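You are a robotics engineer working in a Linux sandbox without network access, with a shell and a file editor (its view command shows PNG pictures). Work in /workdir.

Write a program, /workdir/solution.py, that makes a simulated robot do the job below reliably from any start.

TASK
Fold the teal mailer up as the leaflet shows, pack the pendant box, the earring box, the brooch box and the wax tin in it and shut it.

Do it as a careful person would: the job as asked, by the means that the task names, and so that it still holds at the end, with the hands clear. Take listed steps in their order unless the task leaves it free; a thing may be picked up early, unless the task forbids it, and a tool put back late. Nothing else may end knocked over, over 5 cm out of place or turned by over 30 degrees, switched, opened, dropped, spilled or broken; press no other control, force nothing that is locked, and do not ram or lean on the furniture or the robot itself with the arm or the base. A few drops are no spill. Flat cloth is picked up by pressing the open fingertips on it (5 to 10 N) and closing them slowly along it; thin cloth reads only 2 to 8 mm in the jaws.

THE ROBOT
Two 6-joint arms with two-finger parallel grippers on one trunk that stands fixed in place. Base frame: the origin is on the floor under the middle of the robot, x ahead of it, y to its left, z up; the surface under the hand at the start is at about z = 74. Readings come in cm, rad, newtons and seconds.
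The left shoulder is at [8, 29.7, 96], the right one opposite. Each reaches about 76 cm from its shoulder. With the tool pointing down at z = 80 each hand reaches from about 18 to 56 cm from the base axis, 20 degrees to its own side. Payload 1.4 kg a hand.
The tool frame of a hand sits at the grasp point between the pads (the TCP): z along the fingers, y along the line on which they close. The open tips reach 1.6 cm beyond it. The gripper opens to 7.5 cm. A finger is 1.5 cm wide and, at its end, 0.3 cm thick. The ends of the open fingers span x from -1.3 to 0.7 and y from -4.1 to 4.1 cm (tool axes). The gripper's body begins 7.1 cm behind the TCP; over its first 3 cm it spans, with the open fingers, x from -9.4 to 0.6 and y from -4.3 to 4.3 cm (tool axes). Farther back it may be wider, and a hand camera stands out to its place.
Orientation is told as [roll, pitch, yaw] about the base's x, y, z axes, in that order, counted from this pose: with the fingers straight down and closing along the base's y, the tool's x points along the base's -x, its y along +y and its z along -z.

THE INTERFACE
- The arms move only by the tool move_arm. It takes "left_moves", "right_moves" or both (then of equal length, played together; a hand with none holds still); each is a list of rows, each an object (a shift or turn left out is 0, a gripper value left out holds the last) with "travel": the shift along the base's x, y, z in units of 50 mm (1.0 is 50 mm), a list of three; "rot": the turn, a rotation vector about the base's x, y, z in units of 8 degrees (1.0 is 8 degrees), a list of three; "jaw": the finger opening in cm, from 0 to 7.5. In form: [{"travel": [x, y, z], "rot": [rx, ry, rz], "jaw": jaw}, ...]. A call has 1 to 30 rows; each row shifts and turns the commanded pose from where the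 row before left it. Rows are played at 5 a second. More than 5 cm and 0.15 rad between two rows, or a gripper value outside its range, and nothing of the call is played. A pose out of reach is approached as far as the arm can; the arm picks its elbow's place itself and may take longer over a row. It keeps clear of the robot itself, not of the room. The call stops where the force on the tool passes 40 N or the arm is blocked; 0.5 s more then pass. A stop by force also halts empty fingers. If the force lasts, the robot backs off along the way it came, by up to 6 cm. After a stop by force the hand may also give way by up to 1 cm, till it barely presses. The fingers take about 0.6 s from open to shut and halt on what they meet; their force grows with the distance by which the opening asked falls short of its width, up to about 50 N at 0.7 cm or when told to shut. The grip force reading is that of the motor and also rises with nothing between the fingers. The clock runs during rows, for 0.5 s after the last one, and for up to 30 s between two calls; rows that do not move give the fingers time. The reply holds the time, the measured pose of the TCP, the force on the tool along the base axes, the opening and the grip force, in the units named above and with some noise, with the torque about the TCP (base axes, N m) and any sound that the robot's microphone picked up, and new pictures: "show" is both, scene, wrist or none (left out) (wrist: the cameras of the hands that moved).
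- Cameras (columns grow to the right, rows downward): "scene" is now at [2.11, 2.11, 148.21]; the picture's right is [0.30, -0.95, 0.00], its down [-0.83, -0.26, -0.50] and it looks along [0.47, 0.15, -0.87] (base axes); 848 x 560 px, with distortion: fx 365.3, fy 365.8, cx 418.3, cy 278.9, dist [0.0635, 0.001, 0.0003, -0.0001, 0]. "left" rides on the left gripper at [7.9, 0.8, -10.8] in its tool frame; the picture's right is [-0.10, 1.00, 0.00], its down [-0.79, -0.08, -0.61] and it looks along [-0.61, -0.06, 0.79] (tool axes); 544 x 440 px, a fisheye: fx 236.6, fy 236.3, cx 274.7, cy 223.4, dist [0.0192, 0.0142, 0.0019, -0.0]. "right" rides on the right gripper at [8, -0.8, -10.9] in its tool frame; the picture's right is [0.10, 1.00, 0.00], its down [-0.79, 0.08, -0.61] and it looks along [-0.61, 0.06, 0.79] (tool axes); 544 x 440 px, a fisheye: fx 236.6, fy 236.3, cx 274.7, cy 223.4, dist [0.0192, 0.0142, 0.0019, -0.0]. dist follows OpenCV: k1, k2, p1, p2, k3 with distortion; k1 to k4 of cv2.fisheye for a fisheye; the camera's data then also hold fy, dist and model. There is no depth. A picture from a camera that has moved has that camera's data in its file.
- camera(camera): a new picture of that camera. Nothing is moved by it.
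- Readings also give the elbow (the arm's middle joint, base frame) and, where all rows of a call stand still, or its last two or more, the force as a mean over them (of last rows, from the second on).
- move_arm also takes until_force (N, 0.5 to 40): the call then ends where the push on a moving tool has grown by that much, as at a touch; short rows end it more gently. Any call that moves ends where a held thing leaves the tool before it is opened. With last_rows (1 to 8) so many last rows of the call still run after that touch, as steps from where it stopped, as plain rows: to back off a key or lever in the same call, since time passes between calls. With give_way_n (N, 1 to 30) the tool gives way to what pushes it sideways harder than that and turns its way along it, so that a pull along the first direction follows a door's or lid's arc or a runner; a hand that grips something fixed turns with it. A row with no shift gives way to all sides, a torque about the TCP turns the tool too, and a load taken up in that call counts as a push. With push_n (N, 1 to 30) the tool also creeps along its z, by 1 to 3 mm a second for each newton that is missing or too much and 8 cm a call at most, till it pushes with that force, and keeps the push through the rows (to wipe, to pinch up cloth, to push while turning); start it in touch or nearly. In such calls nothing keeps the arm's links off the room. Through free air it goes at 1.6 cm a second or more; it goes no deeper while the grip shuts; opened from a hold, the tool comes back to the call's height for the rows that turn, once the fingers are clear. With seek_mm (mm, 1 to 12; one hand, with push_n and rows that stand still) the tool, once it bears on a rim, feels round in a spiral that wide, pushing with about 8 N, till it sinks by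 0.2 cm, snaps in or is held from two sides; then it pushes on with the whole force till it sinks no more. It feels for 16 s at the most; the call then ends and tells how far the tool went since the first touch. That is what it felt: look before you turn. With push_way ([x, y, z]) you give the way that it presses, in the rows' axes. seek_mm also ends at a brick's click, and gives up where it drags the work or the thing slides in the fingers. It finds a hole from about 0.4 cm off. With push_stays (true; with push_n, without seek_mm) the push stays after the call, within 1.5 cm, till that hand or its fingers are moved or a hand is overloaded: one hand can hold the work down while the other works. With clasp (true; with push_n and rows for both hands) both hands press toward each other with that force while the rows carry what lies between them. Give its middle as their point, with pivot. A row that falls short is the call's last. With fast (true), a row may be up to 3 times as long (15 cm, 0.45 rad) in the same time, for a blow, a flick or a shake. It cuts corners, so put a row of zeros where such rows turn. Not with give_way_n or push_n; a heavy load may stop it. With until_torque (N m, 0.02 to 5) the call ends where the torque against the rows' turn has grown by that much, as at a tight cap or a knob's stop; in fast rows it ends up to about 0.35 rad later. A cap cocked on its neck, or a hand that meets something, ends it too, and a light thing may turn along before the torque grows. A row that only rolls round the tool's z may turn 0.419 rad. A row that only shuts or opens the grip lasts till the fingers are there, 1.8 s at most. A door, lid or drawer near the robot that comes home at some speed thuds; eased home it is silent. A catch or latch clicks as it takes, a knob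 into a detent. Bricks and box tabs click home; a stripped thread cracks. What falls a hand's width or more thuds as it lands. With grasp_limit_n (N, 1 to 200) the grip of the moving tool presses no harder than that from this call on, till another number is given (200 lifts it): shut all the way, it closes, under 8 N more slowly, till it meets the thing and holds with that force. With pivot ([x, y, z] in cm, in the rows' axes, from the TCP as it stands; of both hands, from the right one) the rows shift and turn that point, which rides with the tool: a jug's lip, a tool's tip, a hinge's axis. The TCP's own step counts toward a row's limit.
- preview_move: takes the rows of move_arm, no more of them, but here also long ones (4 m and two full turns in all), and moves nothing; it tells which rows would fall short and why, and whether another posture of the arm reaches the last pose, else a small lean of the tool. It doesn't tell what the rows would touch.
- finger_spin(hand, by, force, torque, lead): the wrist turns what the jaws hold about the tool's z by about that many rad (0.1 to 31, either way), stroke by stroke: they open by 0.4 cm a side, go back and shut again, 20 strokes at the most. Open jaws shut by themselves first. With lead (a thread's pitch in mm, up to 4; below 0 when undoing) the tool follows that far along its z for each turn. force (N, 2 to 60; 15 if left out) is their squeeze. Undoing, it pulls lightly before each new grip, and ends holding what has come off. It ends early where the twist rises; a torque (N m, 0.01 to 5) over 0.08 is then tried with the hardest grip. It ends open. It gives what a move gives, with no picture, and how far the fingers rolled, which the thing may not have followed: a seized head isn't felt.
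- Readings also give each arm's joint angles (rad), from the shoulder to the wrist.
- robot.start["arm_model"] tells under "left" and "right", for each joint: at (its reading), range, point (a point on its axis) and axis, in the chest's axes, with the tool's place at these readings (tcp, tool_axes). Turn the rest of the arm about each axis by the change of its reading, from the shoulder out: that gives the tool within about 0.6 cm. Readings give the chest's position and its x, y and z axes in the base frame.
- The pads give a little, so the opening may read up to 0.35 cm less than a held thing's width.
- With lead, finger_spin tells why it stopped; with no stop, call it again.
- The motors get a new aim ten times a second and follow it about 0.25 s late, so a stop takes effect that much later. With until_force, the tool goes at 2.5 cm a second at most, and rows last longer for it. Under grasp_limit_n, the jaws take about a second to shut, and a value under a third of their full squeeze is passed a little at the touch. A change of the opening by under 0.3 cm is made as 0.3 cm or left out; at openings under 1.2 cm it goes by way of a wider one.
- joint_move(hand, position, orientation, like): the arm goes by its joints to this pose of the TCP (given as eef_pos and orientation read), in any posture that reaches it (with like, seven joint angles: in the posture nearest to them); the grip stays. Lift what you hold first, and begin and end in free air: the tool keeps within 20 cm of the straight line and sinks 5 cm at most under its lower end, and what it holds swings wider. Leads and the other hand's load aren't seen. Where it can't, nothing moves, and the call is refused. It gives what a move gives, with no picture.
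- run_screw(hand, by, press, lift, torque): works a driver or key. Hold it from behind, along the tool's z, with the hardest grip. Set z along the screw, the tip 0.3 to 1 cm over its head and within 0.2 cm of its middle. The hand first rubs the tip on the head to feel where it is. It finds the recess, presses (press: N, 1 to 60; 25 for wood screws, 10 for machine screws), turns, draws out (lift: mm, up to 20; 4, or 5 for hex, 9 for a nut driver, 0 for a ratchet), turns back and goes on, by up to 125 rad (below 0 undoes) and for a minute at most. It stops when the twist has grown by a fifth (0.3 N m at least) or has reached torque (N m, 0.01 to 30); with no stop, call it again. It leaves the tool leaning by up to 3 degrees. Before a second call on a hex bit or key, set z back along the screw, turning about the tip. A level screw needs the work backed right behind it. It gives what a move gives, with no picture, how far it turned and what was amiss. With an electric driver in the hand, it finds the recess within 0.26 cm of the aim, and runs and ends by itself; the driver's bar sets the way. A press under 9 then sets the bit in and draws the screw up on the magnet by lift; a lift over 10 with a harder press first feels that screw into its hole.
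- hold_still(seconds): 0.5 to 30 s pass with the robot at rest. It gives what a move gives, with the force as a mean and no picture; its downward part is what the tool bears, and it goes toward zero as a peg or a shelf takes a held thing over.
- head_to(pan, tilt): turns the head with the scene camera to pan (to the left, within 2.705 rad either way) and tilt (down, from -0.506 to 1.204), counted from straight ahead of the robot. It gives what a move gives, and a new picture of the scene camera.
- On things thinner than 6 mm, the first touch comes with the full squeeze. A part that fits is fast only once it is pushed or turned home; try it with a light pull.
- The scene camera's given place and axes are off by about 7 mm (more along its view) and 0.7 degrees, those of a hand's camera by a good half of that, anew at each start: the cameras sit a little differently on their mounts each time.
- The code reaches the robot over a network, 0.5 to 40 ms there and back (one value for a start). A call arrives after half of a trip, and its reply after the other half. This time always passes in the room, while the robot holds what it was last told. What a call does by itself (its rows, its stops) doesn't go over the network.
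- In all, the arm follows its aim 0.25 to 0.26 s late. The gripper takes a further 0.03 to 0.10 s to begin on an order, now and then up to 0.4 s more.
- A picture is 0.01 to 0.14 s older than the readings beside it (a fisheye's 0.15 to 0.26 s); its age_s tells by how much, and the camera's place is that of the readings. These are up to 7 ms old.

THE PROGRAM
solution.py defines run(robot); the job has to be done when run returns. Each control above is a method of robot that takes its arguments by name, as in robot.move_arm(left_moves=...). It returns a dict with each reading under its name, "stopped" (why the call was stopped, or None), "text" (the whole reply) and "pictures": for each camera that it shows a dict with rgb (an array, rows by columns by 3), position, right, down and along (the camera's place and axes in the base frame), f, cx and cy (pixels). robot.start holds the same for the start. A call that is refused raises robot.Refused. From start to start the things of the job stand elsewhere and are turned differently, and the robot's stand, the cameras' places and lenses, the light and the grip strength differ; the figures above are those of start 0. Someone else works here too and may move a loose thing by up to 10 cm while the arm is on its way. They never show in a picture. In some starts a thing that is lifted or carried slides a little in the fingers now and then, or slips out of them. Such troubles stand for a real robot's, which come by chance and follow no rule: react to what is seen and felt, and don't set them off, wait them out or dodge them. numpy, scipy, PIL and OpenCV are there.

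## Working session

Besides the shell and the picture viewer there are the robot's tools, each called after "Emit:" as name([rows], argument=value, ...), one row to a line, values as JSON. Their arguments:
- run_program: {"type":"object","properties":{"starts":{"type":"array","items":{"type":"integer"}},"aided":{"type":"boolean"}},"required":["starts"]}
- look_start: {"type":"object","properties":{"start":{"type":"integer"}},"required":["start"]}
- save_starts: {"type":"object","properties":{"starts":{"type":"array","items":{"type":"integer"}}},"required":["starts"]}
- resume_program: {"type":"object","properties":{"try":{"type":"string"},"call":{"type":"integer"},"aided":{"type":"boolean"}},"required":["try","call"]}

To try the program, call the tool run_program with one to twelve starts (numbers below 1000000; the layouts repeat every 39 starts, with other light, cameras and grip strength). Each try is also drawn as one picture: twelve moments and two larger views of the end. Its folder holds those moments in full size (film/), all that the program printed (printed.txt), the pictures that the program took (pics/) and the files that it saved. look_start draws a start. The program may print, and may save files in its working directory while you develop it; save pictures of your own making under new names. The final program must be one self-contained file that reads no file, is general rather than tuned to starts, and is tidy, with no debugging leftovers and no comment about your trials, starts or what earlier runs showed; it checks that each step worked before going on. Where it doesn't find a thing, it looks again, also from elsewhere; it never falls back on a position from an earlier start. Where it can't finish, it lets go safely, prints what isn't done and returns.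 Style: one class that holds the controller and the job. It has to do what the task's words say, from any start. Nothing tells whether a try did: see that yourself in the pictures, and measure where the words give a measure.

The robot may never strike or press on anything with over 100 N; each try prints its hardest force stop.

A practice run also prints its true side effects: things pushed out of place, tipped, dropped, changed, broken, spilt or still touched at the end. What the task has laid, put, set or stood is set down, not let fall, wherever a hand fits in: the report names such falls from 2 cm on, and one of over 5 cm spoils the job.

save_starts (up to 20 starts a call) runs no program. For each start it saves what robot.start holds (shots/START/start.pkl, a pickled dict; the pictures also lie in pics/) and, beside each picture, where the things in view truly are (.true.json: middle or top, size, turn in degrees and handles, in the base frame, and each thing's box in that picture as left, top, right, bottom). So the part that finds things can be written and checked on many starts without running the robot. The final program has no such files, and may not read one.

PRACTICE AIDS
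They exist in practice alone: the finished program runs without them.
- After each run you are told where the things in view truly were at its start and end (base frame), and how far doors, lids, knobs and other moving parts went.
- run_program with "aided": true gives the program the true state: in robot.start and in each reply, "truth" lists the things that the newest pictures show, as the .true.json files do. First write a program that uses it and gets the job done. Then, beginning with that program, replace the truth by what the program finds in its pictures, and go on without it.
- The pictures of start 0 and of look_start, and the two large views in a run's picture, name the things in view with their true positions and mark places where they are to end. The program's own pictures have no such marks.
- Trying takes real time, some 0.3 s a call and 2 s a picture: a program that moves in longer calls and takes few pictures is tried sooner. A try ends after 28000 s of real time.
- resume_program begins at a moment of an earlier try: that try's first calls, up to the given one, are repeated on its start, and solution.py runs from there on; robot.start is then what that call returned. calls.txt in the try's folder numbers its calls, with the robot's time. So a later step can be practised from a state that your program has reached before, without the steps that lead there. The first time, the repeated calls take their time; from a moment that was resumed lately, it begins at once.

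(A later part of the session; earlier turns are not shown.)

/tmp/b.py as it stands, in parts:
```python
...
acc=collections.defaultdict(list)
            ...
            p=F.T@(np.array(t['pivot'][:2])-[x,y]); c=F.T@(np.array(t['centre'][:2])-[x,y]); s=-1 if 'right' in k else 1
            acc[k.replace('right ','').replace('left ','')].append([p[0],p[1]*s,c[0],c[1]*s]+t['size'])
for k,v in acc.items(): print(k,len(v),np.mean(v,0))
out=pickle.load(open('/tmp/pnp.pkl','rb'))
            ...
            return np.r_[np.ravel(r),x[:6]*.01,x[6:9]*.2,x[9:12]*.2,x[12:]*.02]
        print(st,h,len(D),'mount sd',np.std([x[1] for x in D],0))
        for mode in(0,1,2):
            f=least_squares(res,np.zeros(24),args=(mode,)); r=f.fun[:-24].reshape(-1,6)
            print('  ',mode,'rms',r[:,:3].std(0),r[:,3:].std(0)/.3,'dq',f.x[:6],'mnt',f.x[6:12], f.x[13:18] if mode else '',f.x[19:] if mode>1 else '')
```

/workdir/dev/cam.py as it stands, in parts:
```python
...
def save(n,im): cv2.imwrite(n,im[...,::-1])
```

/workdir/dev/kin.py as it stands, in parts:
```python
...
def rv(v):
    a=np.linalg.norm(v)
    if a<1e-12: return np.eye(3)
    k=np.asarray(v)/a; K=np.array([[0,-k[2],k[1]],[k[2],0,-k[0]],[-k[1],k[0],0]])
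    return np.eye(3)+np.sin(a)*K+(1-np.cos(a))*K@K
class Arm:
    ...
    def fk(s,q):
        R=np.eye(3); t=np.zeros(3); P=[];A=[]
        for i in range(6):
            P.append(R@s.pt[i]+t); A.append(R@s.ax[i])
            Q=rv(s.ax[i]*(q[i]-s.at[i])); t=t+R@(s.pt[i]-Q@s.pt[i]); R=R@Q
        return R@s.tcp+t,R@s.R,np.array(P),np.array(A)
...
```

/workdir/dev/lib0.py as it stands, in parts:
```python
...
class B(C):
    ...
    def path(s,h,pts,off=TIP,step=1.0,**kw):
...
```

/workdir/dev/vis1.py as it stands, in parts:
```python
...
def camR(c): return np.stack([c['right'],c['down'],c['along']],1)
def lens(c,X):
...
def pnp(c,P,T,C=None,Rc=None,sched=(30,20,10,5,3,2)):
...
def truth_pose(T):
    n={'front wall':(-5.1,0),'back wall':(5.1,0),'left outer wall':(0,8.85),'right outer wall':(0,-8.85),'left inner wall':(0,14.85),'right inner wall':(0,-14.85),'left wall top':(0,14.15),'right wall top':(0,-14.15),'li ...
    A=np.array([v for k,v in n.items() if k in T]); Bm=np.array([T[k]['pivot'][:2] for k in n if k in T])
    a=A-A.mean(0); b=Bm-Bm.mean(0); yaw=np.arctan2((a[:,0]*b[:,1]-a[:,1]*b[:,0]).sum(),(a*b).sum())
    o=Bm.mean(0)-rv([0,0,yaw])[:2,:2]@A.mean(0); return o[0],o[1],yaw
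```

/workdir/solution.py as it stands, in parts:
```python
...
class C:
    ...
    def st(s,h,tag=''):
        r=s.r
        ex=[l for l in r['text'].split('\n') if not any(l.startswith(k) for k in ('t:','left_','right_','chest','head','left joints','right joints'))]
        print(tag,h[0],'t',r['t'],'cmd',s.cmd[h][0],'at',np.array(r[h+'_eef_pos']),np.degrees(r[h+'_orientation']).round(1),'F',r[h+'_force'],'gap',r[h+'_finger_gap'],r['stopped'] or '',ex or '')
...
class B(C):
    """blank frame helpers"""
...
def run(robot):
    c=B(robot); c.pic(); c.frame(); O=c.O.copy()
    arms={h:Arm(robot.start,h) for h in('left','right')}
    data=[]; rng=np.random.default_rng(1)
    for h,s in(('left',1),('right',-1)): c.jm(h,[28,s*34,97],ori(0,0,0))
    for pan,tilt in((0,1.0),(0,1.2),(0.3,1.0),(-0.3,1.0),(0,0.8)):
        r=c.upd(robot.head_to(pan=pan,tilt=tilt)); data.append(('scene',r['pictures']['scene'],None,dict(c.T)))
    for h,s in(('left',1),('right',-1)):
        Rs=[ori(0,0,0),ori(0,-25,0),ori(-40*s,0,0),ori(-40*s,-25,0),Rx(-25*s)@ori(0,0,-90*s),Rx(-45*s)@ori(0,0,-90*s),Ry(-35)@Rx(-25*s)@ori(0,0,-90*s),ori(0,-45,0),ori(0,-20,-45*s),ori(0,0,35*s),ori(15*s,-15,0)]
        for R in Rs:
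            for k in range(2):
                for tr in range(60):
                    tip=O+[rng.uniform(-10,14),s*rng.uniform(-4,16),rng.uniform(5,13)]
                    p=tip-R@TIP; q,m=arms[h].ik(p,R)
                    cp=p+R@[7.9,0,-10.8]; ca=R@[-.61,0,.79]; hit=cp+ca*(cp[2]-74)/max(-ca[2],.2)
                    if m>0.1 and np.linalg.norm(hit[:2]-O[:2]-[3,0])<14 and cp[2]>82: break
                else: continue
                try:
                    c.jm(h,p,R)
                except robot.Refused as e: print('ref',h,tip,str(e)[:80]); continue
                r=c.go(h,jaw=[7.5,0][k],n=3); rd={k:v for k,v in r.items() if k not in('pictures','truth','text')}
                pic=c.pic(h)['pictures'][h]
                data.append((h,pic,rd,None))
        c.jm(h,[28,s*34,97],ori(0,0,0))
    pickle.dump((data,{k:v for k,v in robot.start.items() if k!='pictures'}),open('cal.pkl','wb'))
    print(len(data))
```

```bash
cd /workdir/dev; sed -i "s/+t\['size'\])/)/" /tmp/b.py; python /tmp/b.py
```

```text
front ear 67 [-7.87  8.49 -7.66 10.72]
wall top 60 [ 0.   14.14  0.   14.48]
outer wall 68 [ 0.    8.83  0.   11.5 ]
inner wall 54 [ 0.01 14.81  0.01 17.39]
front wall 33 [-5.14  0.01 -7.76 -0.  ]
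back ear 41 [ 7.88  8.5   7.66 10.73]
back wall 23 [ 5.15 -0.01  7.82 -0.01]
lid wing 25 [15.29  7.71 15.51  9.62]
lid 13 [10.47 -0.   15.46 -0.01]
tuck flap 6 [20.41  0.01 22.75  0.01]
33 left 19 mount sd [0.05 0.05 0.03]
   0 rms [0.1  0.11 0.1 ] [0.18 0.18 0.13] dq [ 0.6  -0.21  0.54 -0.99  1.1   1.05] mnt [ 0.64  0.1  -0.49 -0.18  0.04 -0.02]  
   1 rms [0.08 0.11 0.09] [0.22 0.11 0.13] dq [ 0.58 -1.07 -0.07 -0.93  1.    1.04] mnt [ 0.65  0.1  -0.34 -0.2   0.01 -0.02] [0.06 0.12 0.5  1.21 1.7 ] 
   2 rms [0.08 0.1  0.08] [0.23 0.11 0.12] dq [ 0.58 -0.86 -0.04 -0.71  0.98  1.03] mnt [ 0.65  0.1  -0.34 -0.2   0.   -0.02] [ 0.06  0.12  0.51  0.75 -0.77] [-0.21 -0.01 -0.2   0.12  0.15]
33 right 18 mount sd [0.04 0.02 0.03]
   0 rms [0.07 0.1  0.12] [0.24 0.18 0.15] dq [ 0.77 -0.61  1.16 -1.59  1.67 -0.26] mnt [ 0.66 -0.15 -0.32  0.2  -0.37  0.02]  
   1 rms [0.06 0.09 0.11] [0.26 0.16 0.15] dq [ 0.77 -1.06  0.68 -1.64  1.66 -0.26] mnt [ 0.65 -0.15 -0.28  0.19 -0.35  0.02] [0.03 0.11 0.17 0.34 0.12] 
   2 rms [0.06 0.09 0.1 ] [0.27 0.15 0.14] dq [ 0.77 -0.85  0.54 -1.3   1.65 -0.26] mnt [ 0.66 -0.15 -0.28  0.19 -0.36  0.02] [ 0.03  0.11  0.18 -0.18 -1.74] [-0.21  0.13 -0.32  0.13  0.12]
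0 left 18 mount sd [0.05 0.03 0.03]
   0 rms [0.13 0.1  0.11] [0.24 0.26 0.16] dq [-1.34 -0.29  0.87 -0.13 -0.87  6.86] mnt [ 0.69  0.18 -1.04  0.14 -0.18 -0.05]  
   1 rms [0.09 0.11 0.1 ] [0.22 0.27 0.17] dq [-1.26 -0.7  -0.14 -0.29 -0.83  6.95] mnt [ 0.68  0.21 -1.02  0.11 -0.16 -0.05] [ 0.05  0.21  0.53  0.09 -1.12] 
   2 rms [0.09 0.1  0.1 ] [0.22 0.29 0.16] dq [-1.25 -0.58 -0.09 -0.33 -0.87  6.95] mnt [ 0.68  0.21 -1.01  0.1  -0.18 -0.05] [ 0.05  0.2   0.55 -0.56 -1.38] [-0.14 -0.02  0.06  0.19  0.02]
0 right 17 mount sd [0.03 0.03 0.03]
   0 rms [0.06 0.09 0.12] [0.26 0.2  0.16] dq [ 1.31  0.2   0.26 -1.25  2.72  0.03] mnt [ 0.18  0.14 -0.75  0.17  0.18 -0.03]  
   1 rms [0.07 0.08 0.11] [0.29 0.17 0.16] dq [ 1.3  -0.26  0.06 -1.25  2.68  0.02] mnt [ 0.19  0.14 -0.67  0.19  0.18 -0.03] [0.03 0.05 0.23 0.59 0.2 ] 
   2 rms [0.07 0.07 0.11] [0.3  0.17 0.14] dq [ 1.3  -0.21  0.15 -1.28  2.69  0.01] mnt [ 0.19  0.15 -0.67  0.18  0.19 -0.03] [ 0.03  0.02  0.13  0.13 -2.11] [-0.05  0.04  0.1   0.09  0.14]
7 left 19 mount sd [0.06 0.06 0.04]
   0 rms [0.13 0.14 0.17] [0.16 0.23 0.22] dq [-0.42  1.33 -1.26  2.17  1.22 -3.34] mnt [-0.23 -0.35  0.11 -0.31 -0.44  0.08]  
   1 rms [0.09 0.1  0.11] [0.24 0.23 0.21] dq [-0.45  1.98 -2.7   1.97  1.05 -3.41] mnt [-0.18 -0.33  0.17 -0.54 -0.54  0.08] [-0.05  0.2   1.   -0.43  1.4 ] 
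   2 rms [0.09 0.11 0.11] [0.23 0.23 0.2 ] dq [-0.45  1.59 -2.16  1.78  1.05 -3.42] mnt [-0.17 -0.33  0.17 -0.54 -0.53  0.08] [-0.05  0.19  1.   -0.62 -0.09] [ 0.4  -0.54  0.19  0.04  0.09]
7 right 18 mount sd [0.03 0.04 0.03]
   0 rms [0.16 0.14 0.12] [0.36 0.26 0.16] dq [-1.16  0.72 -0.94  1.98 -2.15 -3.01] mnt [ 0.45  0.24  0.31 -0.31  0.15 -0.07]  
   1 rms [0.09 0.1  0.11] [0.36 0.22 0.17] dq [-1.04  1.72 -1.32  1.65 -1.96 -2.93] mnt [ 0.49  0.2   0.08 -0.19  0.23 -0.06] [-0.05  0.03  0.28 -2.35 -2.44] 
   2 rms [0.07 0.11 0.1 ] [0.32 0.23 0.18] dq [-0.99  1.4  -0.98  1.48 -1.99 -2.89] mnt [ 0.48  0.18  0.06 -0.17  0.2  -0.05] [-0.05  0.02  0.23 -3.31 -1.12] [ 0.35 -0.24  0.17  0.26 -0.08]
```

```bash
cd /workdir/dev; cat >> /tmp/b.py <<'EOF'
EOF
python - <<'EOF'
import re
s=open('/tmp/b.py').read()
s=s.replace("for k,v in acc.items(): print(k,len(v),np.mean(v,0))","crops=[]")
s=s.replace("for mode in(0,1,2):","for mode in(0,):").replace("        print(st,h,len(D),'mount sd',np.std([x[1] for x in D],0))\n","")
s=s.replace("            print('  ',mode","            0 and print('  ',mode")
s+='''
        x=f.x; row=[]
        for want in(7.5,0):
            cs=[(c,rd) for hh,c,rd,_ in d if hh==h and abs(rd[h+'_finger_gap']-want)<0.5]; c,rd=cs[0]; g=rd[h+'_finger_gap']/2
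            im=np.max([c['rgb'] for c,_ in cs],0); im=cv2.resize(gam(im,.6),None,fx=5,fy=5,interpolation=cv2.INTER_CUBIC)
            for col,mpp,mRR in(((255,0,0),mp+x[6:9],rv(np.radians(x[9:12]))@mR),((0,0,255),mp,mR)):
                for sg in(1,-1):
                    uv=lens(c,(np.array([[.7,sg*g,-2],[.7,sg*g,1.6],[-.3,sg*g,1.6],[-3.5,sg*g,-2]])-mpp)@mRR)
                    cv2.polylines(im,[((uv+.5)*5-.5).astype(np.int32)],False,col,1)
            for sg in((-1,1) if want else (1,)):
                uv=lens(c,(np.array([.7,sg*g,1.6])-mp)@mR)*5; u,v=uv.astype(int); row.append(im[v-70:v+130,u-100:u+100])
        crops.append(np.hstack(row))
save('/tmp/m.png',np.vstack([np.hstack(crops[i:i+2]) for i in(0,2,4)]))
print(sorted({t['centre'][2] for st in range(39) for t in json.load(open(f'/workdir/shots/{st}/pics/000_scene.true.json'))['things'] if t['name']=='teal mailer'}))
'''
open('/tmp/c.py','w').write(s)
EOF
python /tmp/c.py
```

```text
[74.1]
```

View /tmp/m.png

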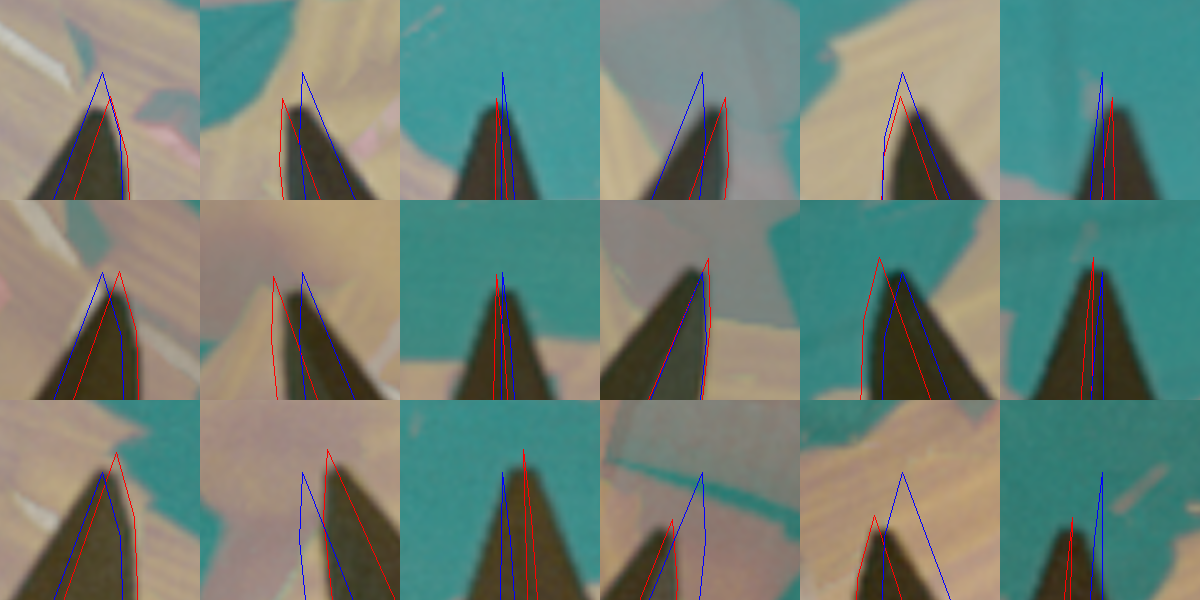

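```bash
cd /workdir/dev
cat > /tmp/d.py <<'EOF'
import pickle,sys
sys.path.insert(0,'/workdir/dev')
from vis1 import *
np.set_printoptions(precision=2,suppress=True,linewidth=200)
out=pickle.load(open('/tmp/pnp.pkl','rb'))
tot={}
for st in(33,0,7):
    d,s=pickle.load(open(f'/workdir/runs/017_start{st}/cal.pkl','rb')); bp,o=out[st]
    for h in('left','right'):
        a=Arm(s,h); D=[]
        for (hh,c,rd,_),(C,Rc,n,med) in zip(d,o):
            if hh!=h or not med<0.4 or n<120: continue
            q=np.array(rd[h+'_joint angles'])[a.k]; p,R,P,A=a.fk(q)
            D.append((q,R.T@(c['position']-p),R.T@camR(c),C,Rc,c))
        mp=np.mean([x[1] for x in D],0); mR=Rot.from_matrix([x[2] for x in D]).mean().as_matrix(); q0=np.mean([x[0] for x in D],0)
        def res(x,mode,D,pri=True):
            r=[]
            for (q,_,_,C,Rc,c) in D:
                dq=x[:6].copy()
                if 'g' in mode: dq+=x[12:18]*(q-q0)
                p,R,P,_=a.fk(q+np.radians(dq))
                if 'b' in mode: p=p+x[18:21]
                if 'l' in mode: p=p+x[21]*(P[2]-P[1])/26+x[22]*(P[3]-P[2])/26
                Cp=p+R@(mp+x[6:9]); Rp=R@rv(np.radians(x[9:12]))@mR
                r.append(np.r_[Cp+Rp[:,2]*20-C-Rc[:,2]*20,np.degrees(Rot.from_matrix(Rp@Rc.T).as_rotvec())*.3])
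            if not pri: return np.array(r)
            return np.r_[np.ravel(r),x[:6]*.04,x[6:9]*.15,x[9:12]*.2,x[12:18]*.15,x[18:]*.4]
        for mode in('','g','b','l','gb'):
            f=least_squares(res,np.zeros(23),args=(mode,D)); tot.setdefault(mode+' all',[]).append(res(f.x,mode,D,False)[:,:3])
            if mode=='g': print(st,h,f.x[12:18])
            if mode=='b': print('      b',f.x[18:21],f.x[6:9])
            for k in range(3):
                f=least_squares(res,np.zeros(23),args=(mode,D[k::3])); tot.setdefault(mode+' cv',[]).append(res(f.x,mode,[x for i,x in enumerate(D) if i%3!=k],False)[:,:3])
for k,v in tot.items(): v=np.vstack(v); print(k,np.sqrt((v**2).mean(0)).round(3),np.abs(v).max(0))
EOF
python /tmp/d.py
```

```text
33 left [ 0.44  0.14 -0.27 -0.29 -0.34  0.13]
      b [-0.46 -0.05 -0.06] [ 0.58  0.12 -0.45]
33 right [ 0.62 -0.09 -0.39 -0.25  0.14  0.19]
      b [-0.52  0.07  0.13] [ 0.59 -0.17 -0.2 ]
0 left [ 0.12 -0.26 -0.23 -0.27  0.13  0.02]
      b [ 0.15  0.51 -0.07] [ 0.69 -0.   -0.98]
0 right [ 0.39 -0.04 -0.27 -0.24 -0.06  0.16]
      b [-0.48  0.14  0.13] [ 0.14  0.11 -0.64]
7 left [-0.59 -0.06  0.31 -0.2   0.1  -0.11]
      b [ 0.61 -0.2  -0.21] [-0.1  -0.31  0.09]
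7 right [0.03 0.34 0.53 0.04 0.98 0.07]
      b [ 0.69 -0.34  0.18] [0.62 0.3  0.28]
 all [0.12 0.12 0.13] [0.42 0.29 0.29]
 cv [0.15 0.15 0.14] [0.68 0.44 0.47]
g all [0.09 0.09 0.11] [0.27 0.3  0.22]
g cv [0.12 0.12 0.14] [0.32 0.4  0.38]
b all [0.08 0.08 0.1 ] [0.21 0.24 0.23]
b cv [0.11 0.11 0.13] [0.31 0.33 0.34]
l all [0.09 0.1  0.11] [0.25 0.29 0.21]
l cv [0.12 0.13 0.13] [0.34 0.38 0.33]
gb all [0.08 0.08 0.1 ] [0.19 0.25 0.2 ]
gb cv [0.1  0.11 0.14] [0.28 0.35 0.37]
```

```bash
cd /workdir/dev; cat > p1_head.py <<'EOF'
"""Folds the teal mailer up, packs the four things in it and shuts it.

Lengths are in cm and angles in degrees, joint angles in rad. The mailer's frame has its origin
on the table under the middle of the floor panel, u toward the lid and v to the left. Strokes
are written for the left hand and mirrored for the right one.
"""
import cv2
import numpy as np
from scipy.optimize import least_squares
from scipy.spatial.transform import Rotation

TABLE = 74.0
CARD = 0.15
SIDE = {'left': 1, 'right': -1}
OTHER = {'left': 'right', 'right': 'left'}
JOINTS = [0, 1, 3, 4, 5, 6]
DOWN = np.diag([-1.0, 1.0, -1.0])       # the tool's axes with the fingers straight down
TIP = np.array([0.2, 0.0, 1.6])         # between the fingertips, in the tool's frame

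# The mailer's left half: name -> (parent, hinge runs along, hinge's place, outline when flat).
CUT = {
    'floor': (None, None, 0, [(-5.15, 8.83), (5.15, 8.83)]),
    'front': ('floor', 'v', -5.15, [(-9.4, 0), (-9.55, 0.55), (-9.95, 0.95), (-10.5, 1.1), (-10.5, 8.5), (-5.15, 8.5)]),
    'back': ('floor', 'v', 5.15, [(5.15, 8.5), (10.47, 8.5)]),
    'lid': ('back', 'v', 10.47, [(10.47, 7.72), (20.43, 7.72)]),
    'tuck': ('lid', 'v', 20.43, [(20.43, 7.27), (23.2, 7.27), (24.1, 7.0), (24.8, 6.3), (25.1, 5.3)]),
    'front ear': ('front', 'u', 8.5, [(-10.37, 8.5), (-10.13, 10.85), (-8.7, 13.2), (-5.8, 13.2), (-5.5, 12.9), (-5.5, 8.5)]),
    'back ear': ('back', 'u', 8.5, [(5.5, 8.5), (5.5, 12.9), (5.8, 13.2), (8.7, 13.2), (10.13, 10.85), (10.37, 8.5)]),
    'outer': ('floor', 'u', 8.83, [(-5.28, 8.83), (-5.28, 14.14), (5.28, 14.14), (5.28, 8.83)]),
    'top': ('outer', 'u', 14.14, [(-4.97, 14.14), (-4.93, 14.81), (4.93, 14.81), (4.97, 14.14)]),
    'inner': ('top', 'u', 14.81, [(-4.93, 14.81), (-4.63, 19.97), (4.63, 19.97), (4.93, 14.81)]),
    'wing': ('lid', 'u', 7.72, [(10.7, 7.72), (10.75, 8.4), (11.5, 9.4), (12.3, 10.3), (13.1, 11.05), (14.1, 11.7),
                                (15.2, 12.13), (18.3, 12.13), (19.85, 7.72)]),
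}


class Trouble(Exception):
    """A step did not work and cannot be mended."""


def spin(vector):
    """The rotation matrix of a rotation vector in rad."""
    angle = np.linalg.norm(vector)
    if angle < 1e-12:
        return np.eye(3)
    x, y, z = np.asarray(vector) / angle
    k = np.array([[0, -z, y], [z, 0, -x], [-y, x, 0]])
    return np.eye(3) + np.sin(angle) * k + (1 - np.cos(angle)) * k @ k


def rx(a):
    return spin([np.radians(a), 0, 0])


def ry(a):
    return spin([0, np.radians(a), 0])


def rz(a):
    return spin([0, 0, np.radians(a)])


def cos(a):
    return np.cos(np.radians(a))


def sin(a):
    return np.sin(np.radians(a))


def turn_between(start, end):
    return Rotation.from_matrix(end @ start.T).as_rotvec()


def upright(matrix):
    """The rotation nearest to a matrix of rounded figures."""
    u, _, vt = np.linalg.svd(matrix)
    return u @ vt


def lean(out=0, ahead=0, turn=0):
    """The left hand's axes: turned about its fingers, then with the wrist toward the robot, then outward."""
    return rx(-out) @ ry(-ahead) @ rz(turn) @ DOWN


def make_panels():
    """All panels: name -> (parent, point on the hinge, axis that folds it up, anticlockwise outline)."""
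    panels = {}
    for name, (parent, along, place, half) in CUT.items():
        half = np.array(half, float)
        if along == 'u':
            shapes = {f'{hand} {name}': (parent if parent in panels else f'{hand} {parent}', [0, s * place, CARD / 2],
                                         [s, 0, 0], half * [1, s]) for hand, s in SIDE.items()}
        else:
            whole = np.vstack([half, (half[half[:, 1] > 0] * [1, -1])[::-1]])
            shapes = {name: (parent, [place, 0, CARD / 2], [0, -np.sign(place), 0], whole)}
        for key, (parent, point, axis, outline) in shapes.items():
            if cv2.contourArea(outline.astype(np.float32), oriented=True) < 0:
                outline = outline[::-1]
            panels[key] = (parent, np.array(point, float), np.array(axis, float), outline)
    return panels


PANELS = make_panels()


def make_edges():
    """Points along the card's cut edges and creases: panel, place when flat, outward normal, whether cut."""
    names, points, normals = [], [], []
    for name, (_, _, _, outline) in PANELS.items():
        for a, b in zip(outline, np.roll(outline, -1, 0)):
            length = np.linalg.norm(b - a)
            count = int(length / 0.5)
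            for k in range(count):
                names.append(name)
                points.append(a + (b - a) * (k + 0.5) / count)
                normals.append([(b - a)[1] / length, -(b - a)[0] / length])
    cut = [all(cv2.pointPolygonTest(p[3].astype(np.float32), tuple(point + 0.5 * np.array(normal)), False) < 0
               for p in PANELS.values()) for point, normal in zip(points, normals)]
    flat = np.zeros((len(names), 1))
    return np.array(names), np.hstack([points, flat]), np.hstack([normals, flat]), np.array(cut)


EDGE_PANEL, EDGE_POINT, EDGE_NORMAL, EDGE_CUT = make_edges()


def fold(angles):
    """Every panel's rotation and shift from its flat place, for the given crease angles."""
    poses = {None: (np.eye(3), np.zeros(3))}
    for name, (parent, point, axis, _) in PANELS.items():
        rot, shift = poses[parent]
        turn = spin(axis * np.radians(angles.get(name, 0)))
        poses[name] = (rot @ turn, shift + rot @ (point - turn @ point))
    return poses


def frame(place):
    """Rotation and origin of a frame on the table, given as x, y and turn."""
    return rz(place[2]), np.array([place[0], place[1], TABLE])


def project(picture, points, eye=None):
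    """Pixels of points in the base frame, seen from eye (place and axes) or from the picture's own."""
    place, axes = eye or picture['eye']
    local = (np.asarray(points, float) - place) @ axes
    x, y, z = local[..., 0], local[..., 1], local[..., 2]
    k = picture['dist']
    if picture['model'] == 'fisheye':
        r = np.hypot(x, y)
        t = np.arctan2(r, z)
        scale = t * (1 + t**2 * (k[0] + t**2 * (k[1] + t**2 * (k[2] + t**2 * k[3])))) / np.maximum(r, 1e-9)
        a, b = x * scale, y * scale
    else:
        x, y = x / z, y / z
        r2 = x * x + y * y
        scale = 1 + r2 * (k[0] + r2 * (k[1] + r2 * k[4]))
        a = x * scale + 2 * k[2] * x * y + k[3] * (r2 + 2 * x * x)
        b = y * scale + k[2] * (r2 + 2 * y * y) + 2 * k[3] * x * y
    return np.stack([picture['cx'] + picture['f'] * a, picture['cy'] + picture['fy'] * b], -1)


def sample(image, pixels):
    pixels = pixels.astype(np.float32)
    return cv2.remap(image, pixels[..., 0], pixels[..., 1], cv2.INTER_LINEAR)


EOF
cat > p2_arm.py <<'EOF'
class Job:
    def __init__(self, robot):
        self.robot = robot
        self.reading = robot.start
        self.arm = {hand: self.arm_model(hand) for hand in SIDE}
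        self.flaws = {hand: np.zeros(15) for hand in SIDE}      # joint zeros, shoulder shift, camera mount
        self.scene_flaws = np.zeros(6)
        self.aim, self.joints = {}, {}
        for hand in SIDE:
            self.take_aim(hand)
        self.place = None                                       # the mailer's x, y and turn
        self.angles = dict.fromkeys(list(PANELS)[1:], 0.0)

    # ---- the arms ----

    def arm_model(self, hand):
        start = self.robot.start
        model = start['arm_model'][hand]
        chest, axes = np.array(start['chest position']), np.array(start['chest axes']).T
        axis = np.array(model['axis'])[JOINTS] @ axes.T
        return {'at': np.array(model['at'])[JOINTS], 'range': np.array(model['range'])[JOINTS],
                'point': np.array(model['point'])[JOINTS] @ axes.T + chest,
                'axis': axis / np.linalg.norm(axis, axis=1)[:, None],
                'tcp': axes @ model['tcp'] + chest, 'tool': upright(axes @ np.array(model['tool_axes']).T)}

    def forward(self, hand, q):
        """The TCP, the tool's axes and each joint's point and axis at these joint angles."""
        arm = self.arm[hand]
        rot, shift, points, axes = np.eye(3), np.zeros(3), [], []
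        for point, axis, angle in zip(arm['point'], arm['axis'], q - arm['at']):
            points.append(rot @ point + shift)
            axes.append(rot @ axis)
            turn = spin(axis * angle)
            rot, shift = rot @ turn, shift + rot @ (point - turn @ point)
        return rot @ arm['tcp'] + shift, rot @ arm['tool'], np.array(points), np.array(axes)

    def inverse(self, hand, tcp, rot, seed=None):
        """The joint readings that truly give this pose, and how far they stay from the joints' ends."""
        arm, flaws = self.arm[hand], self.flaws[hand]
        zeros, tcp = np.radians(flaws[:6]), tcp - flaws[6:9]
        if seed is None:
            away = tcp - arm['point'][0]
            q = np.array([np.arctan2(away[1], away[0]) * arm['axis'][0][2], 0.9, 1.5, 0.6, 1.57, 0])
            x = self.forward(hand, q)[1].T @ rot[:, 0]
            q[5] = np.arctan2(x[1], x[0]) * np.sign(arm['axis'][5] @ arm['tool'][:, 2])
        else:
            q = seed + zeros
        for _ in range(40):
            at, axes_at, points, axes = self.forward(hand, q)
            miss = np.r_[tcp - at, 20 * turn_between(axes_at, rot)]
            if np.linalg.norm(miss) < 0.005:
                break
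            jacobian = np.vstack([np.cross(axes, at - points).T, 20 * axes.T])
            step = np.linalg.solve(jacobian.T @ jacobian + 0.3 * np.eye(6), jacobian.T @ miss)
            q = q + step * min(1, 0.5 / np.abs(step).max())
        q = q - zeros
        spare = min((q - arm['range'][:, 0]).min(), (arm['range'][:, 1] - q).min())
        return q, spare if np.linalg.norm(miss) < 0.05 else -1.0

    def read_joints(self, hand):
        return np.array(self.reading[f'{hand}_joint angles'])[JOINTS]

    def read_pose(self, hand):
        rot = Rotation.from_euler('xyz', self.reading[f'{hand}_orientation']).as_matrix() @ DOWN
        return np.array(self.reading[f'{hand}_eef_pos'], float), rot

    def true_pose(self, hand, q, flaws=None):
        flaws = self.flaws[hand] if flaws is None else flaws
        tcp, rot, _, _ = self.forward(hand, q + np.radians(flaws[:6]))
        return tcp + flaws[6:9], rot

    def take_aim(self, hand):
        """After a stop, the arm is aimed at where it stands."""
        self.aim[hand], self.joints[hand] = self.read_pose(hand), self.read_joints(hand)

    def hand_pose(self, hand):
        """The TCP and the tool's axes as they truly are now."""
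        q = self.read_joints(hand)
        tcp, rot = self.true_pose(hand, q)
        return tcp + self.read_pose(hand)[0] - self.forward(hand, q)[0], rot

    def play(self, paths, **options):
        """Plays lists of (joint angles, jaw), one for each hand that moves. Tells whether all went through."""
        length = max(len(path) for path in paths.values())
        for first in range(0, length, 30):
            moves = {}
            for hand, path in paths.items():
                rows = moves[f'{hand}_moves'] = []
                for k in range(first, min(first + 30, length)):
                    q, jaw = path[min(k, len(path) - 1)]
                    tcp, rot = self.forward(hand, q)[:2]
                    rows.append({'travel': ((tcp - self.aim[hand][0]) / 5).tolist(),
                                 'rot': (np.degrees(turn_between(self.aim[hand][1], rot)) / 8).tolist()})
                    if jaw is not None:
                        rows[-1]['jaw'] = float(jaw)
                    self.aim[hand], self.joints[hand] = (tcp, rot), q
            self.reading = self.robot.move_arm(**moves, **options)
            if self.reading['stopped'] or 'out of reach' in self.reading['text']:
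                for hand in paths:
                    self.take_aim(hand)
                return False
        return True

    def line(self, hand, poses, step):
        """A path along straight lines through poses (TCP, axes, jaw), step cm a row."""
        q = self.joints[hand]
        tcp, rot = self.true_pose(hand, q)
        path = []
        for goal, axes, jaw in poses:
            turn = turn_between(rot, axes)
            start, end = tcp + rot @ TIP, goal + axes @ TIP
            count = int(max(1, np.ceil(np.linalg.norm(end - start) / step - 0.01), np.ceil(np.linalg.norm(turn) / 0.12)))
            for k in np.arange(1, count + 1) / count:
                now = spin(turn * k) @ rot
                q, spare = self.inverse(hand, start + (end - start) * k - now @ TIP, now, q)
                if spare < 0:
                    raise Trouble(f'the {hand} hand cannot reach {np.round(end)}')
                path.append((q, jaw))
            tcp, rot = goal, axes
        return path

    def swing(self, hand, goal, jaw=None):
        """A path by the joints to these joint angles."""
        q = self.joints[hand]
        fine = [self.forward(hand, q + (goal - q) * k)[:2] for k in np.linspace(0, 1, 11)]
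        count = 10 * max(max(np.linalg.norm(b[0] - a[0]) / 3.5, np.linalg.norm(turn_between(a[1], b[1])) / 0.135)
                         for a, b in zip(fine, fine[1:]))
        count = int(count) + 1
        return [(q + (goal - q) * (k + 1) / count, jaw) for k in range(count)]

    def to_base(self, hand, point, axes, jaw=None, finger=TIP, place=None):
        """The pose that puts a point of the hand at a point of the mailer's frame, mirrored for the right hand."""
        mirror = np.diag([1.0, SIDE[hand], 1.0])
        rot, origin = frame(self.place if place is None else place)
        axes = rot @ mirror @ axes @ mirror
        return origin + rot @ mirror @ point - axes @ mirror @ finger, axes, jaw

    def where(self, hand, finger=TIP):
        """Where a point of the hand is in the mailer's frame, mirrored for the right hand."""
        mirror = np.diag([1.0, SIDE[hand], 1.0])
        rot, origin = frame(self.place)
        tcp, axes = self.hand_pose(hand)
        return mirror @ rot.T @ (tcp + axes @ mirror @ finger - origin)

    def stroke(self, hand, stops, step=1.0, finger=TIP, **options):
        """Moves through stops (point, axes, jaw if it changes) of the mailer's frame."""
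        poses = [self.to_base(hand, *stop, finger=finger) for stop in stops]
        return self.play({hand: self.line(hand, poses, step)}, **options)

    def rise(self, hand, height):
        """A path straight up till the fingertips are that far over the table."""
        tcp, rot = self.true_pose(hand, self.joints[hand])
        up = TABLE + height - (tcp + rot @ TIP)[2]
        return self.line(hand, [(tcp + [0, 0, up], rot, None)], 2.5) if up > 0.1 else []

    def travel(self, hand, pose, height=8.0):
        """Goes up to a free height, over to a pose and down to it."""
        tcp, rot, jaw = pose
        over = tcp + [0, 0, max(0, TABLE + height - (tcp + rot @ TIP)[2])]
        goal, spare = self.inverse(hand, over, rot)
        if spare < 0:
            raise Trouble(f'the {hand} hand cannot reach {np.round(over)}')
        path = self.rise(hand, height)
        self.joints[hand] = path[-1][0] if path else self.joints[hand]
        path += self.swing(hand, goal, jaw)
        self.joints[hand] = goal
        path += self.line(hand, [pose], 2.0)
        if not self.play({hand: path}):
            raise Trouble(f'the {hand} hand was stopped on its way: {self.reading["stopped"]}')

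    def park(self, *hands):
        """Takes the hands out of the way, to their own sides."""
        for hand in hands or SIDE:
            self.travel(hand, (np.array([28, 34 * SIDE[hand], TABLE + 21]), DOWN, None), 12)

    def wait(self, seconds):
        self.reading = self.robot.hold_still(seconds=seconds)

EOF
cat > p3_cal.py <<'EOF'
    # ---- the cameras ----

    def eye(self, picture, flaws):
        """Where a picture was truly taken from, given the flaws of its camera and arm."""
        place, axes = picture['told']
        if picture['camera'] == 'scene':
            return place + axes @ flaws[:3], axes @ spin(np.radians(flaws[3:]))
        told_tcp, told_rot = picture['tool']
        tcp, rot = self.true_pose(picture['camera'], picture['joints'], flaws)
        return (tcp + rot @ (told_rot.T @ (place - told_tcp) + flaws[9:12]),
                rot @ spin(np.radians(flaws[12:])) @ told_rot.T @ axes)

    def snap(self, camera='scene'):
        """A new picture, with its viewpoint and with maps of how much each pixel looks like card and like wood."""
        picture = dict(self.robot.camera(camera=camera)['pictures'][camera], camera=camera)
        picture['told'] = (np.array(picture['position']),
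                           upright(np.stack([picture['right'], picture['down'], picture['along']], 1)))
        if camera != 'scene':
            picture['joints'] = self.read_joints(camera)
            picture['tool'] = self.forward(camera, picture['joints'])[:2]
        picture['eye'] = self.eye(picture, self.scene_flaws if camera == 'scene' else self.flaws[camera])
        return self.colour_maps(picture)

    @staticmethod
    def colour_maps(picture):
        sharp = picture['rgb'].astype(np.float32)
        r, g, b = cv2.split(cv2.GaussianBlur(sharp, (0, 0), 0.8))
        total = r + g + b + 25
        picture['teal'], picture['wood'] = ((g + b) / 2 - r) / total, (r - b) / total
        wood = picture['wood'] > 0.1
        ratio = np.median((g + b)[wood] / (r[wood] + 0.1)) if wood.any() else 1.3
        picture['card'] = sharp[..., 1] + sharp[..., 2] - ratio * sharp[..., 0]
        return picture

    @staticmethod
    def find_edges(picture, points, outward, reach, eye=None):
        """Looks for the step from card to table near each point. Gives its pixel, its normal and whether it is there."""
        pixels = project(picture, points, eye)
        normals = project(picture, points + 0.05 * outward, eye) - pixels
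        along = project(picture, points + 0.05 * np.cross([0, 0, 1], outward), eye) - pixels
        across = np.stack([along[:, 1], -along[:, 0]], 1) / np.linalg.norm(along, axis=1)[:, None]
        normals = across * np.sign((across * normals).sum(1))[:, None]
        offsets = np.arange(-reach - 4, reach + 4.01, 0.5)
        ray = pixels[:, None] + normals[:, None] * offsets[None, :, None]
        card, teal, wood = (sample(picture[key], ray) for key in ('card', 'teal', 'wood'))
        k = np.arange(8, len(offsets) - 8)
        level = (card[:, k - 5] + card[:, k - 6] + card[:, k - 7]) / 6
        step = ((teal[:, k - 5] > 0.13) & (teal[:, k - 8] > 0.13) & (teal[:, k + 5] < 0.1) & (wood[:, k + 8] > 0.06)
                & (card[:, k] >= level) & (card[:, k + 1] < level))
        found = np.where(step, offsets[k] + 0.5 * (card[:, k] - level) / np.maximum(card[:, k] - card[:, k + 1], 1e-6), 1e3)
        found = found[np.arange(len(points)), np.abs(found).argmin(1)]
        return pixels + normals * found[:, None], normals, found < 1e2

    def fit_flat(self, picture, place, free_eye=False, reaches=(12, 6, 3, 2)):
        """Fits the flat mailer's outline, by its place or by the viewpoint. Gives the place and the edges seen."""
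        flat, outward = EDGE_POINT[EDGE_CUT] + [0, 0, CARD], EDGE_NORMAL[EDGE_CUT]

        def pose(x):
            eye = (picture['eye'][0] + x[:3], spin(x[3:] / 20) @ picture['eye'][1]) if free_eye else picture['eye']
            return frame(place if free_eye else place + x * [1, 1, 3]), eye

        def misfit(x):
            (rot, origin), eye = pose(x)
            miss = ((project(picture, flat[seen] @ rot.T + origin, eye) - pixels[seen]) * normals[seen]).sum(1)
            return np.r_[miss, (x - guess) * 0.05 * reach]

        guess = np.zeros(6 if free_eye else 3)
        for reach in reaches:
            (rot, origin), eye = pose(guess)
            pixels, normals, seen = self.find_edges(picture, flat @ rot.T + origin, outward @ rot.T, reach, eye)
            fit = least_squares(misfit, guess, loss='cauchy', f_scale=max(0.4, reach / 4), max_nfev=15)
            guess = fit.x
        seen[seen] = np.abs(fit.fun[:-len(guess)]) < 1.2
        return place if free_eye else place + guess * [1, 1, 3], (flat[seen], pixels[seen], normals[seen])

    def find_flat(self, picture):
        """The flat mailer's place, wherever it lies, or None."""
        grid = np.stack(np.meshgrid(np.arange(-15, 110, 0.5), np.arange(-70, 70, 0.5), [TABLE]), -1)[:, :, 0]
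        pixels = project(picture, grid)
        view = (sample(picture['teal'], pixels) > 0.13) * 1.0 - (sample(picture['wood'], pixels) > 0.08)
        matches = []
        for turn in range(-180, 180, 5):
            shape = np.zeros((113, 113), np.uint8)
            for _, _, _, outline in PANELS.values():
                cv2.fillPoly(shape, [np.round(outline @ rz(turn)[:2, :2].T * 2 + 56).astype(np.int32)], 1)
            pattern = 2.0 * shape - cv2.dilate(shape, np.ones((7, 7), np.uint8))
            score = cv2.matchTemplate(view.astype(np.float32), pattern.astype(np.float32), cv2.TM_CCORR)
            _, best, _, (i, j) = cv2.minMaxLoc(score)
            matches.append((best / np.abs(pattern).sum(), *grid[j + 56, i + 56, :2], turn))
        score, *place = max(matches)
        place, edges = self.fit_flat(picture, np.array(place))
        return place if score > 0.5 and len(edges[0]) > 60 else None

    @staticmethod
    def find_fingertips(pictures):
        """The pixel where the shut fingers end: they are the one thing that is dark in every picture."""
        light = cv2.GaussianBlur(np.max([p['rgb'].max(2) for p in pictures], 0).astype(np.float32), (0, 0), 0.6)
        tcp, rot = pictures[0]['tool']
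        column, row = project(pictures[0], tcp + rot @ [0.7, 0, 1.6], pictures[0]['told']).astype(int)
        patch = cv2.resize(light[row - 30:row + 40, column - 30:column + 30], None, fx=4, fy=4)
        rows, columns = np.nonzero(patch < (np.percentile(patch, 3) + np.percentile(patch, 30)) / 2)
        end = rows < rows.min() + 12
        return np.array([column - 30 + (columns[end].mean() + 0.5) / 4 - 0.5, row - 30 + rows.min() / 4 - 0.5])

    def viewpoints(self, hand):
        """Poses in which the hand's camera has the mailer before it, with the hand turned in different ways."""
        rot, origin = frame(self.place)
        middle = origin + rot @ [4, 0, 0]
        poses = []
        for out, ahead, turn, height in ((0, 0, 20, 12), (0, 35, 0, 7), (45, 20, 0, 7), (35, 0, -40, 12),
                                         (40, 0, -90, 8), (10, 30, -80, 8), (-10, 10, -40, 7)):
            options = []
            for x in range(31, 50, 3):
                for y in range(-12, 28, 3):
                    tcp, axes, _ = self.to_base(hand, [x, y, height], lean(out, ahead, turn), place=(0, 0, 0))
                    camera, along = tcp + axes @ [8, 0, -11], axes @ [-0.45, 0, 0.89]
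                    seen = camera + along * (camera[2] - TABLE) / max(-along[2], 0.4)
                    options.append((np.linalg.norm(seen - middle), tcp, axes))
            for _, tcp, axes in sorted(options, key=lambda option: option[0]):
                if self.inverse(hand, tcp, axes)[1] > 0.12:
                    poses.append((tcp, axes, 0))
                    break
        return poses

    def calibrate(self):
        """Finds the mailer, and from its outline in all cameras the flaws of the arms and cameras."""
        scene = self.snap()
        self.place = self.find_flat(scene)
        if self.place is None:
            return False
        views, tips = [], {}
        for hand in SIDE:
            pictures = []
            for pose in self.viewpoints(hand):
                self.travel(hand, pose, 7)
                self.wait(0.5)
                pictures.append(self.snap(hand))
            self.park(hand)
            tips[hand] = pictures[0], self.find_fingertips(pictures)
            views += [(p, self.fit_flat(p, self.place, True, (30, 20, 10, 5, 3, 2))[1]) for p in pictures]
        again = self.find_flat(self.snap())
        views = [(p, edges) for p, edges in views if len(edges[0]) > 90]
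        if again is None or np.abs(again - self.place).max() > 0.4 or any(
                sum(p['camera'] == hand for p, _ in views) < 4 for hand in SIDE):
            return False
        views.append((scene, self.fit_flat(scene, self.place, True)[1]))
        self.adjust(views, tips)
        return True

    def adjust(self, views, tips):
        arm_spread = [1.5, 1.5, 1.5, 2, 2, 4, 0.25, 0.25, 0.2, 0.5, 0.4, 0.6, 0.4, 0.4, 0.4]
        spread = np.r_[5, 5, 5, 0.7, 0.7, 1.2, 0.7, 0.7, 0.7, arm_spread, arm_spread]

        def split(x):
            x = x * spread
            return self.place + x[:3], {'scene': x[3:9], 'left': x[9:24], 'right': x[24:]}

        def misfit(x):
            place, flaws = split(x)
            rot, origin = frame(place)
            misses = [x]
            for picture, (points, pixels, normals) in views:
                eye = self.eye(picture, flaws[picture['camera']])
                weight = 2.0 if picture['camera'] == 'scene' else 0.25
                misses.append(weight * ((project(picture, points @ rot.T + origin, eye) - pixels) * normals).sum(1))
            for hand, (picture, pixel) in tips.items():
                tcp, axes = self.true_pose(hand, picture['joints'], flaws[hand])
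                misses.append(project(picture, tcp + axes @ [0.6, 0, 1.5], self.eye(picture, flaws[hand])) - pixel)
            return np.concatenate(misses)

        fit = least_squares(misfit, np.zeros(len(spread)), loss='soft_l1', f_scale=2, max_nfev=25)
        self.place, self.flaws = split(fit.x)
        self.scene_flaws = self.flaws.pop('scene')
        self.fit = fit

EOF
cat > devtail.py <<'EOF'

import pickle, time, traceback
np.set_printoptions(precision=2, suppress=True, linewidth=200)
SHORT={'front wall':'front','back wall':'back','lid':'lid','tuck flap':'tuck'}
for _h in SIDE:
    for _a,_b in (('front ear',)*2,('back ear',)*2,('outer wall','outer'),('wall top','top'),('inner wall','inner'),('lid wing','wing')): SHORT[f'{_h} {_a}']=f'{_h} {_b}'
class Spy:
    def __init__(s,rb): s.rb=rb; s.start=rb.start; s.Refused=rb.Refused; s.n=0; s.T={}; s.fresh=set(); s.see(rb.start); s.log=[]
    def see(s,r):
        if 'truth' in r:
            s.fresh=set()
            for t in r['truth']:
                k=t['name'].replace('teal mailer ',''); k=SHORT.get(k,k); s.T[k]=t; s.fresh.add(k)
    def __getattr__(s,k):
        f=getattr(s.rb,k)
        def g(**kw):
            r=f(**kw); s.n+=1; s.see(r)
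            if k!='preview_move':
                ex=[l[:150] for l in r['text'].split('\n') if l and not l.startswith(('t:','left_','right_','chest','head','left joints','right joints'))] if k!='camera' else []
                if ex or r['stopped']: print(f'  [{s.n}]',r['stopped'] or '',*ex)
            return r
        return g
class Dev(Job):
    KEEP=('arm','flaws','scene_flaws','aim','joints','place','angles')
    def __init__(s,robot,state=None):
        spy=Spy(robot); s.shots=[]
        if state:
            d=pickle.load(open('/workdir/runs/'+state+'.pkl','rb')); spy.n=d.pop('n'); s.__dict__.update(d); s.robot=spy
        else: Job.__init__(s,spy)
    def save(s,name):
        s.wait(0.5)
        d={k:v for k,v in s.__dict__.items() if k not in('robot','shots','fit')}; d['n']=s.robot.n
        d['reading']={k:v for k,v in s.reading.items() if k not in('pictures','truth')}
        pickle.dump(d,open(name+'.pkl','wb')); print('== saved',name,'call',s.robot.n,'t',s.reading['t'])
    def A(s,*names):
        T=s.robot.T; names=names or [k for k in PANELS if k in s.robot.fresh and abs(T[k].get('now',0))>0.6]
        return ' '.join(f"{k.replace('left ','L').replace('right ','R').replace(' ear','E')}={T[k]['now'] if k in s.robot.fresh else '?'}" for k in names if k in T)
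    def tplace(s):
        T=s.robot.T; n={k:PANELS[k][1][:2] for k in('front','back','left outer','right outer') if k in s.robot.fresh}
        m=T['teal mailer']
        if len(n)<2: return np.array([*m['centre'][:2],m['yaw']+90])
        A=np.array(list(n.values())); B=np.array([T[k]['pivot'][:2] for k in n]); a=A-A.mean(0); b=B-B.mean(0)
        yaw=np.degrees(np.arctan2((a[:,0]*b[:,1]-a[:,1]*b[:,0]).sum(),(a*b).sum()))
        return np.r_[B.mean(0)-rz(yaw)[:2,:2]@A.mean(0),yaw]
    def say(s,tag,h=None,finger=TIP):
        o=f'{tag} [{s.robot.n}]'
        if h: o+=f" at {s.where(h,finger)} F {np.round(rz(-s.place[2])@s.reading[h+'_force']*[1,SIDE[h],1])} gap {s.reading[h+'_finger_gap']}"
        print(o,s.A(),'P',s.tplace().round(1) if 'teal mailer' in s.robot.T else '')
    def shot(s,name,cam='scene'):
        p=s.snap(cam); q={k:v for k,v in p.items() if k not in('teal','wood','card')}
        pickle.dump(dict(pic=q,T={k:s.robot.T[k] for k in s.robot.fresh},place=s.place,angles=dict(s.angles),hands={h:s.hand_pose(h) for h in SIDE}),open(f'shot_{name}.pkl','wb')); return p
EOF
cat > mk.sh <<'EOF'
#!/bin/sh
cd /workdir/dev; cat p[0-9]_*.py > job.py; cat job.py devtail.py $1 > ../solution.py; python -c "compile(open('/workdir/solution.py').read(),'s','exec')"
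EOF
chmod +x mk.sh
cat > e3.py <<'EOF'
def run(robot):
    j=Dev(robot); j.park(); j.reading=j.robot.head_to(pan=0,tilt=1.05)
    t=time.process_time(); print(j.calibrate(),time.process_time()-t); print(j.place,j.tplace(),j.scene_flaws,j.flaws,j.fit.cost,len(j.fit.fun))
    j.save('cal')
    # touch the table to check heights
    for h in SIDE:
        for R,jaw,f,pt in((lean(),0,TIP,[0,3,0]),(lean(40),0,TIP,[0,3,0]),(lean(25,0,-90),0,TIP,[0,3,0]),(lean(0,30),0,TIP,[-3,3,0])):
            j.travel(h,j.to_base(h,np.add(pt,[0,0,1]),R,jaw),4); a=j.where(h)
            j.stroke(h,[(np.add(pt,[0,0,-.1]),R)],0.4); b=j.where(h); Fb=j.reading[h+'_force']
            j.stroke(h,[(np.add(pt,[0,0,-.6]),R)],0.4); print(h,a,b,Fb,j.where(h),j.reading[h+'_force'])
        j.park(h)
EOF
./mk.sh e3.py
```

```text
(no output)
```

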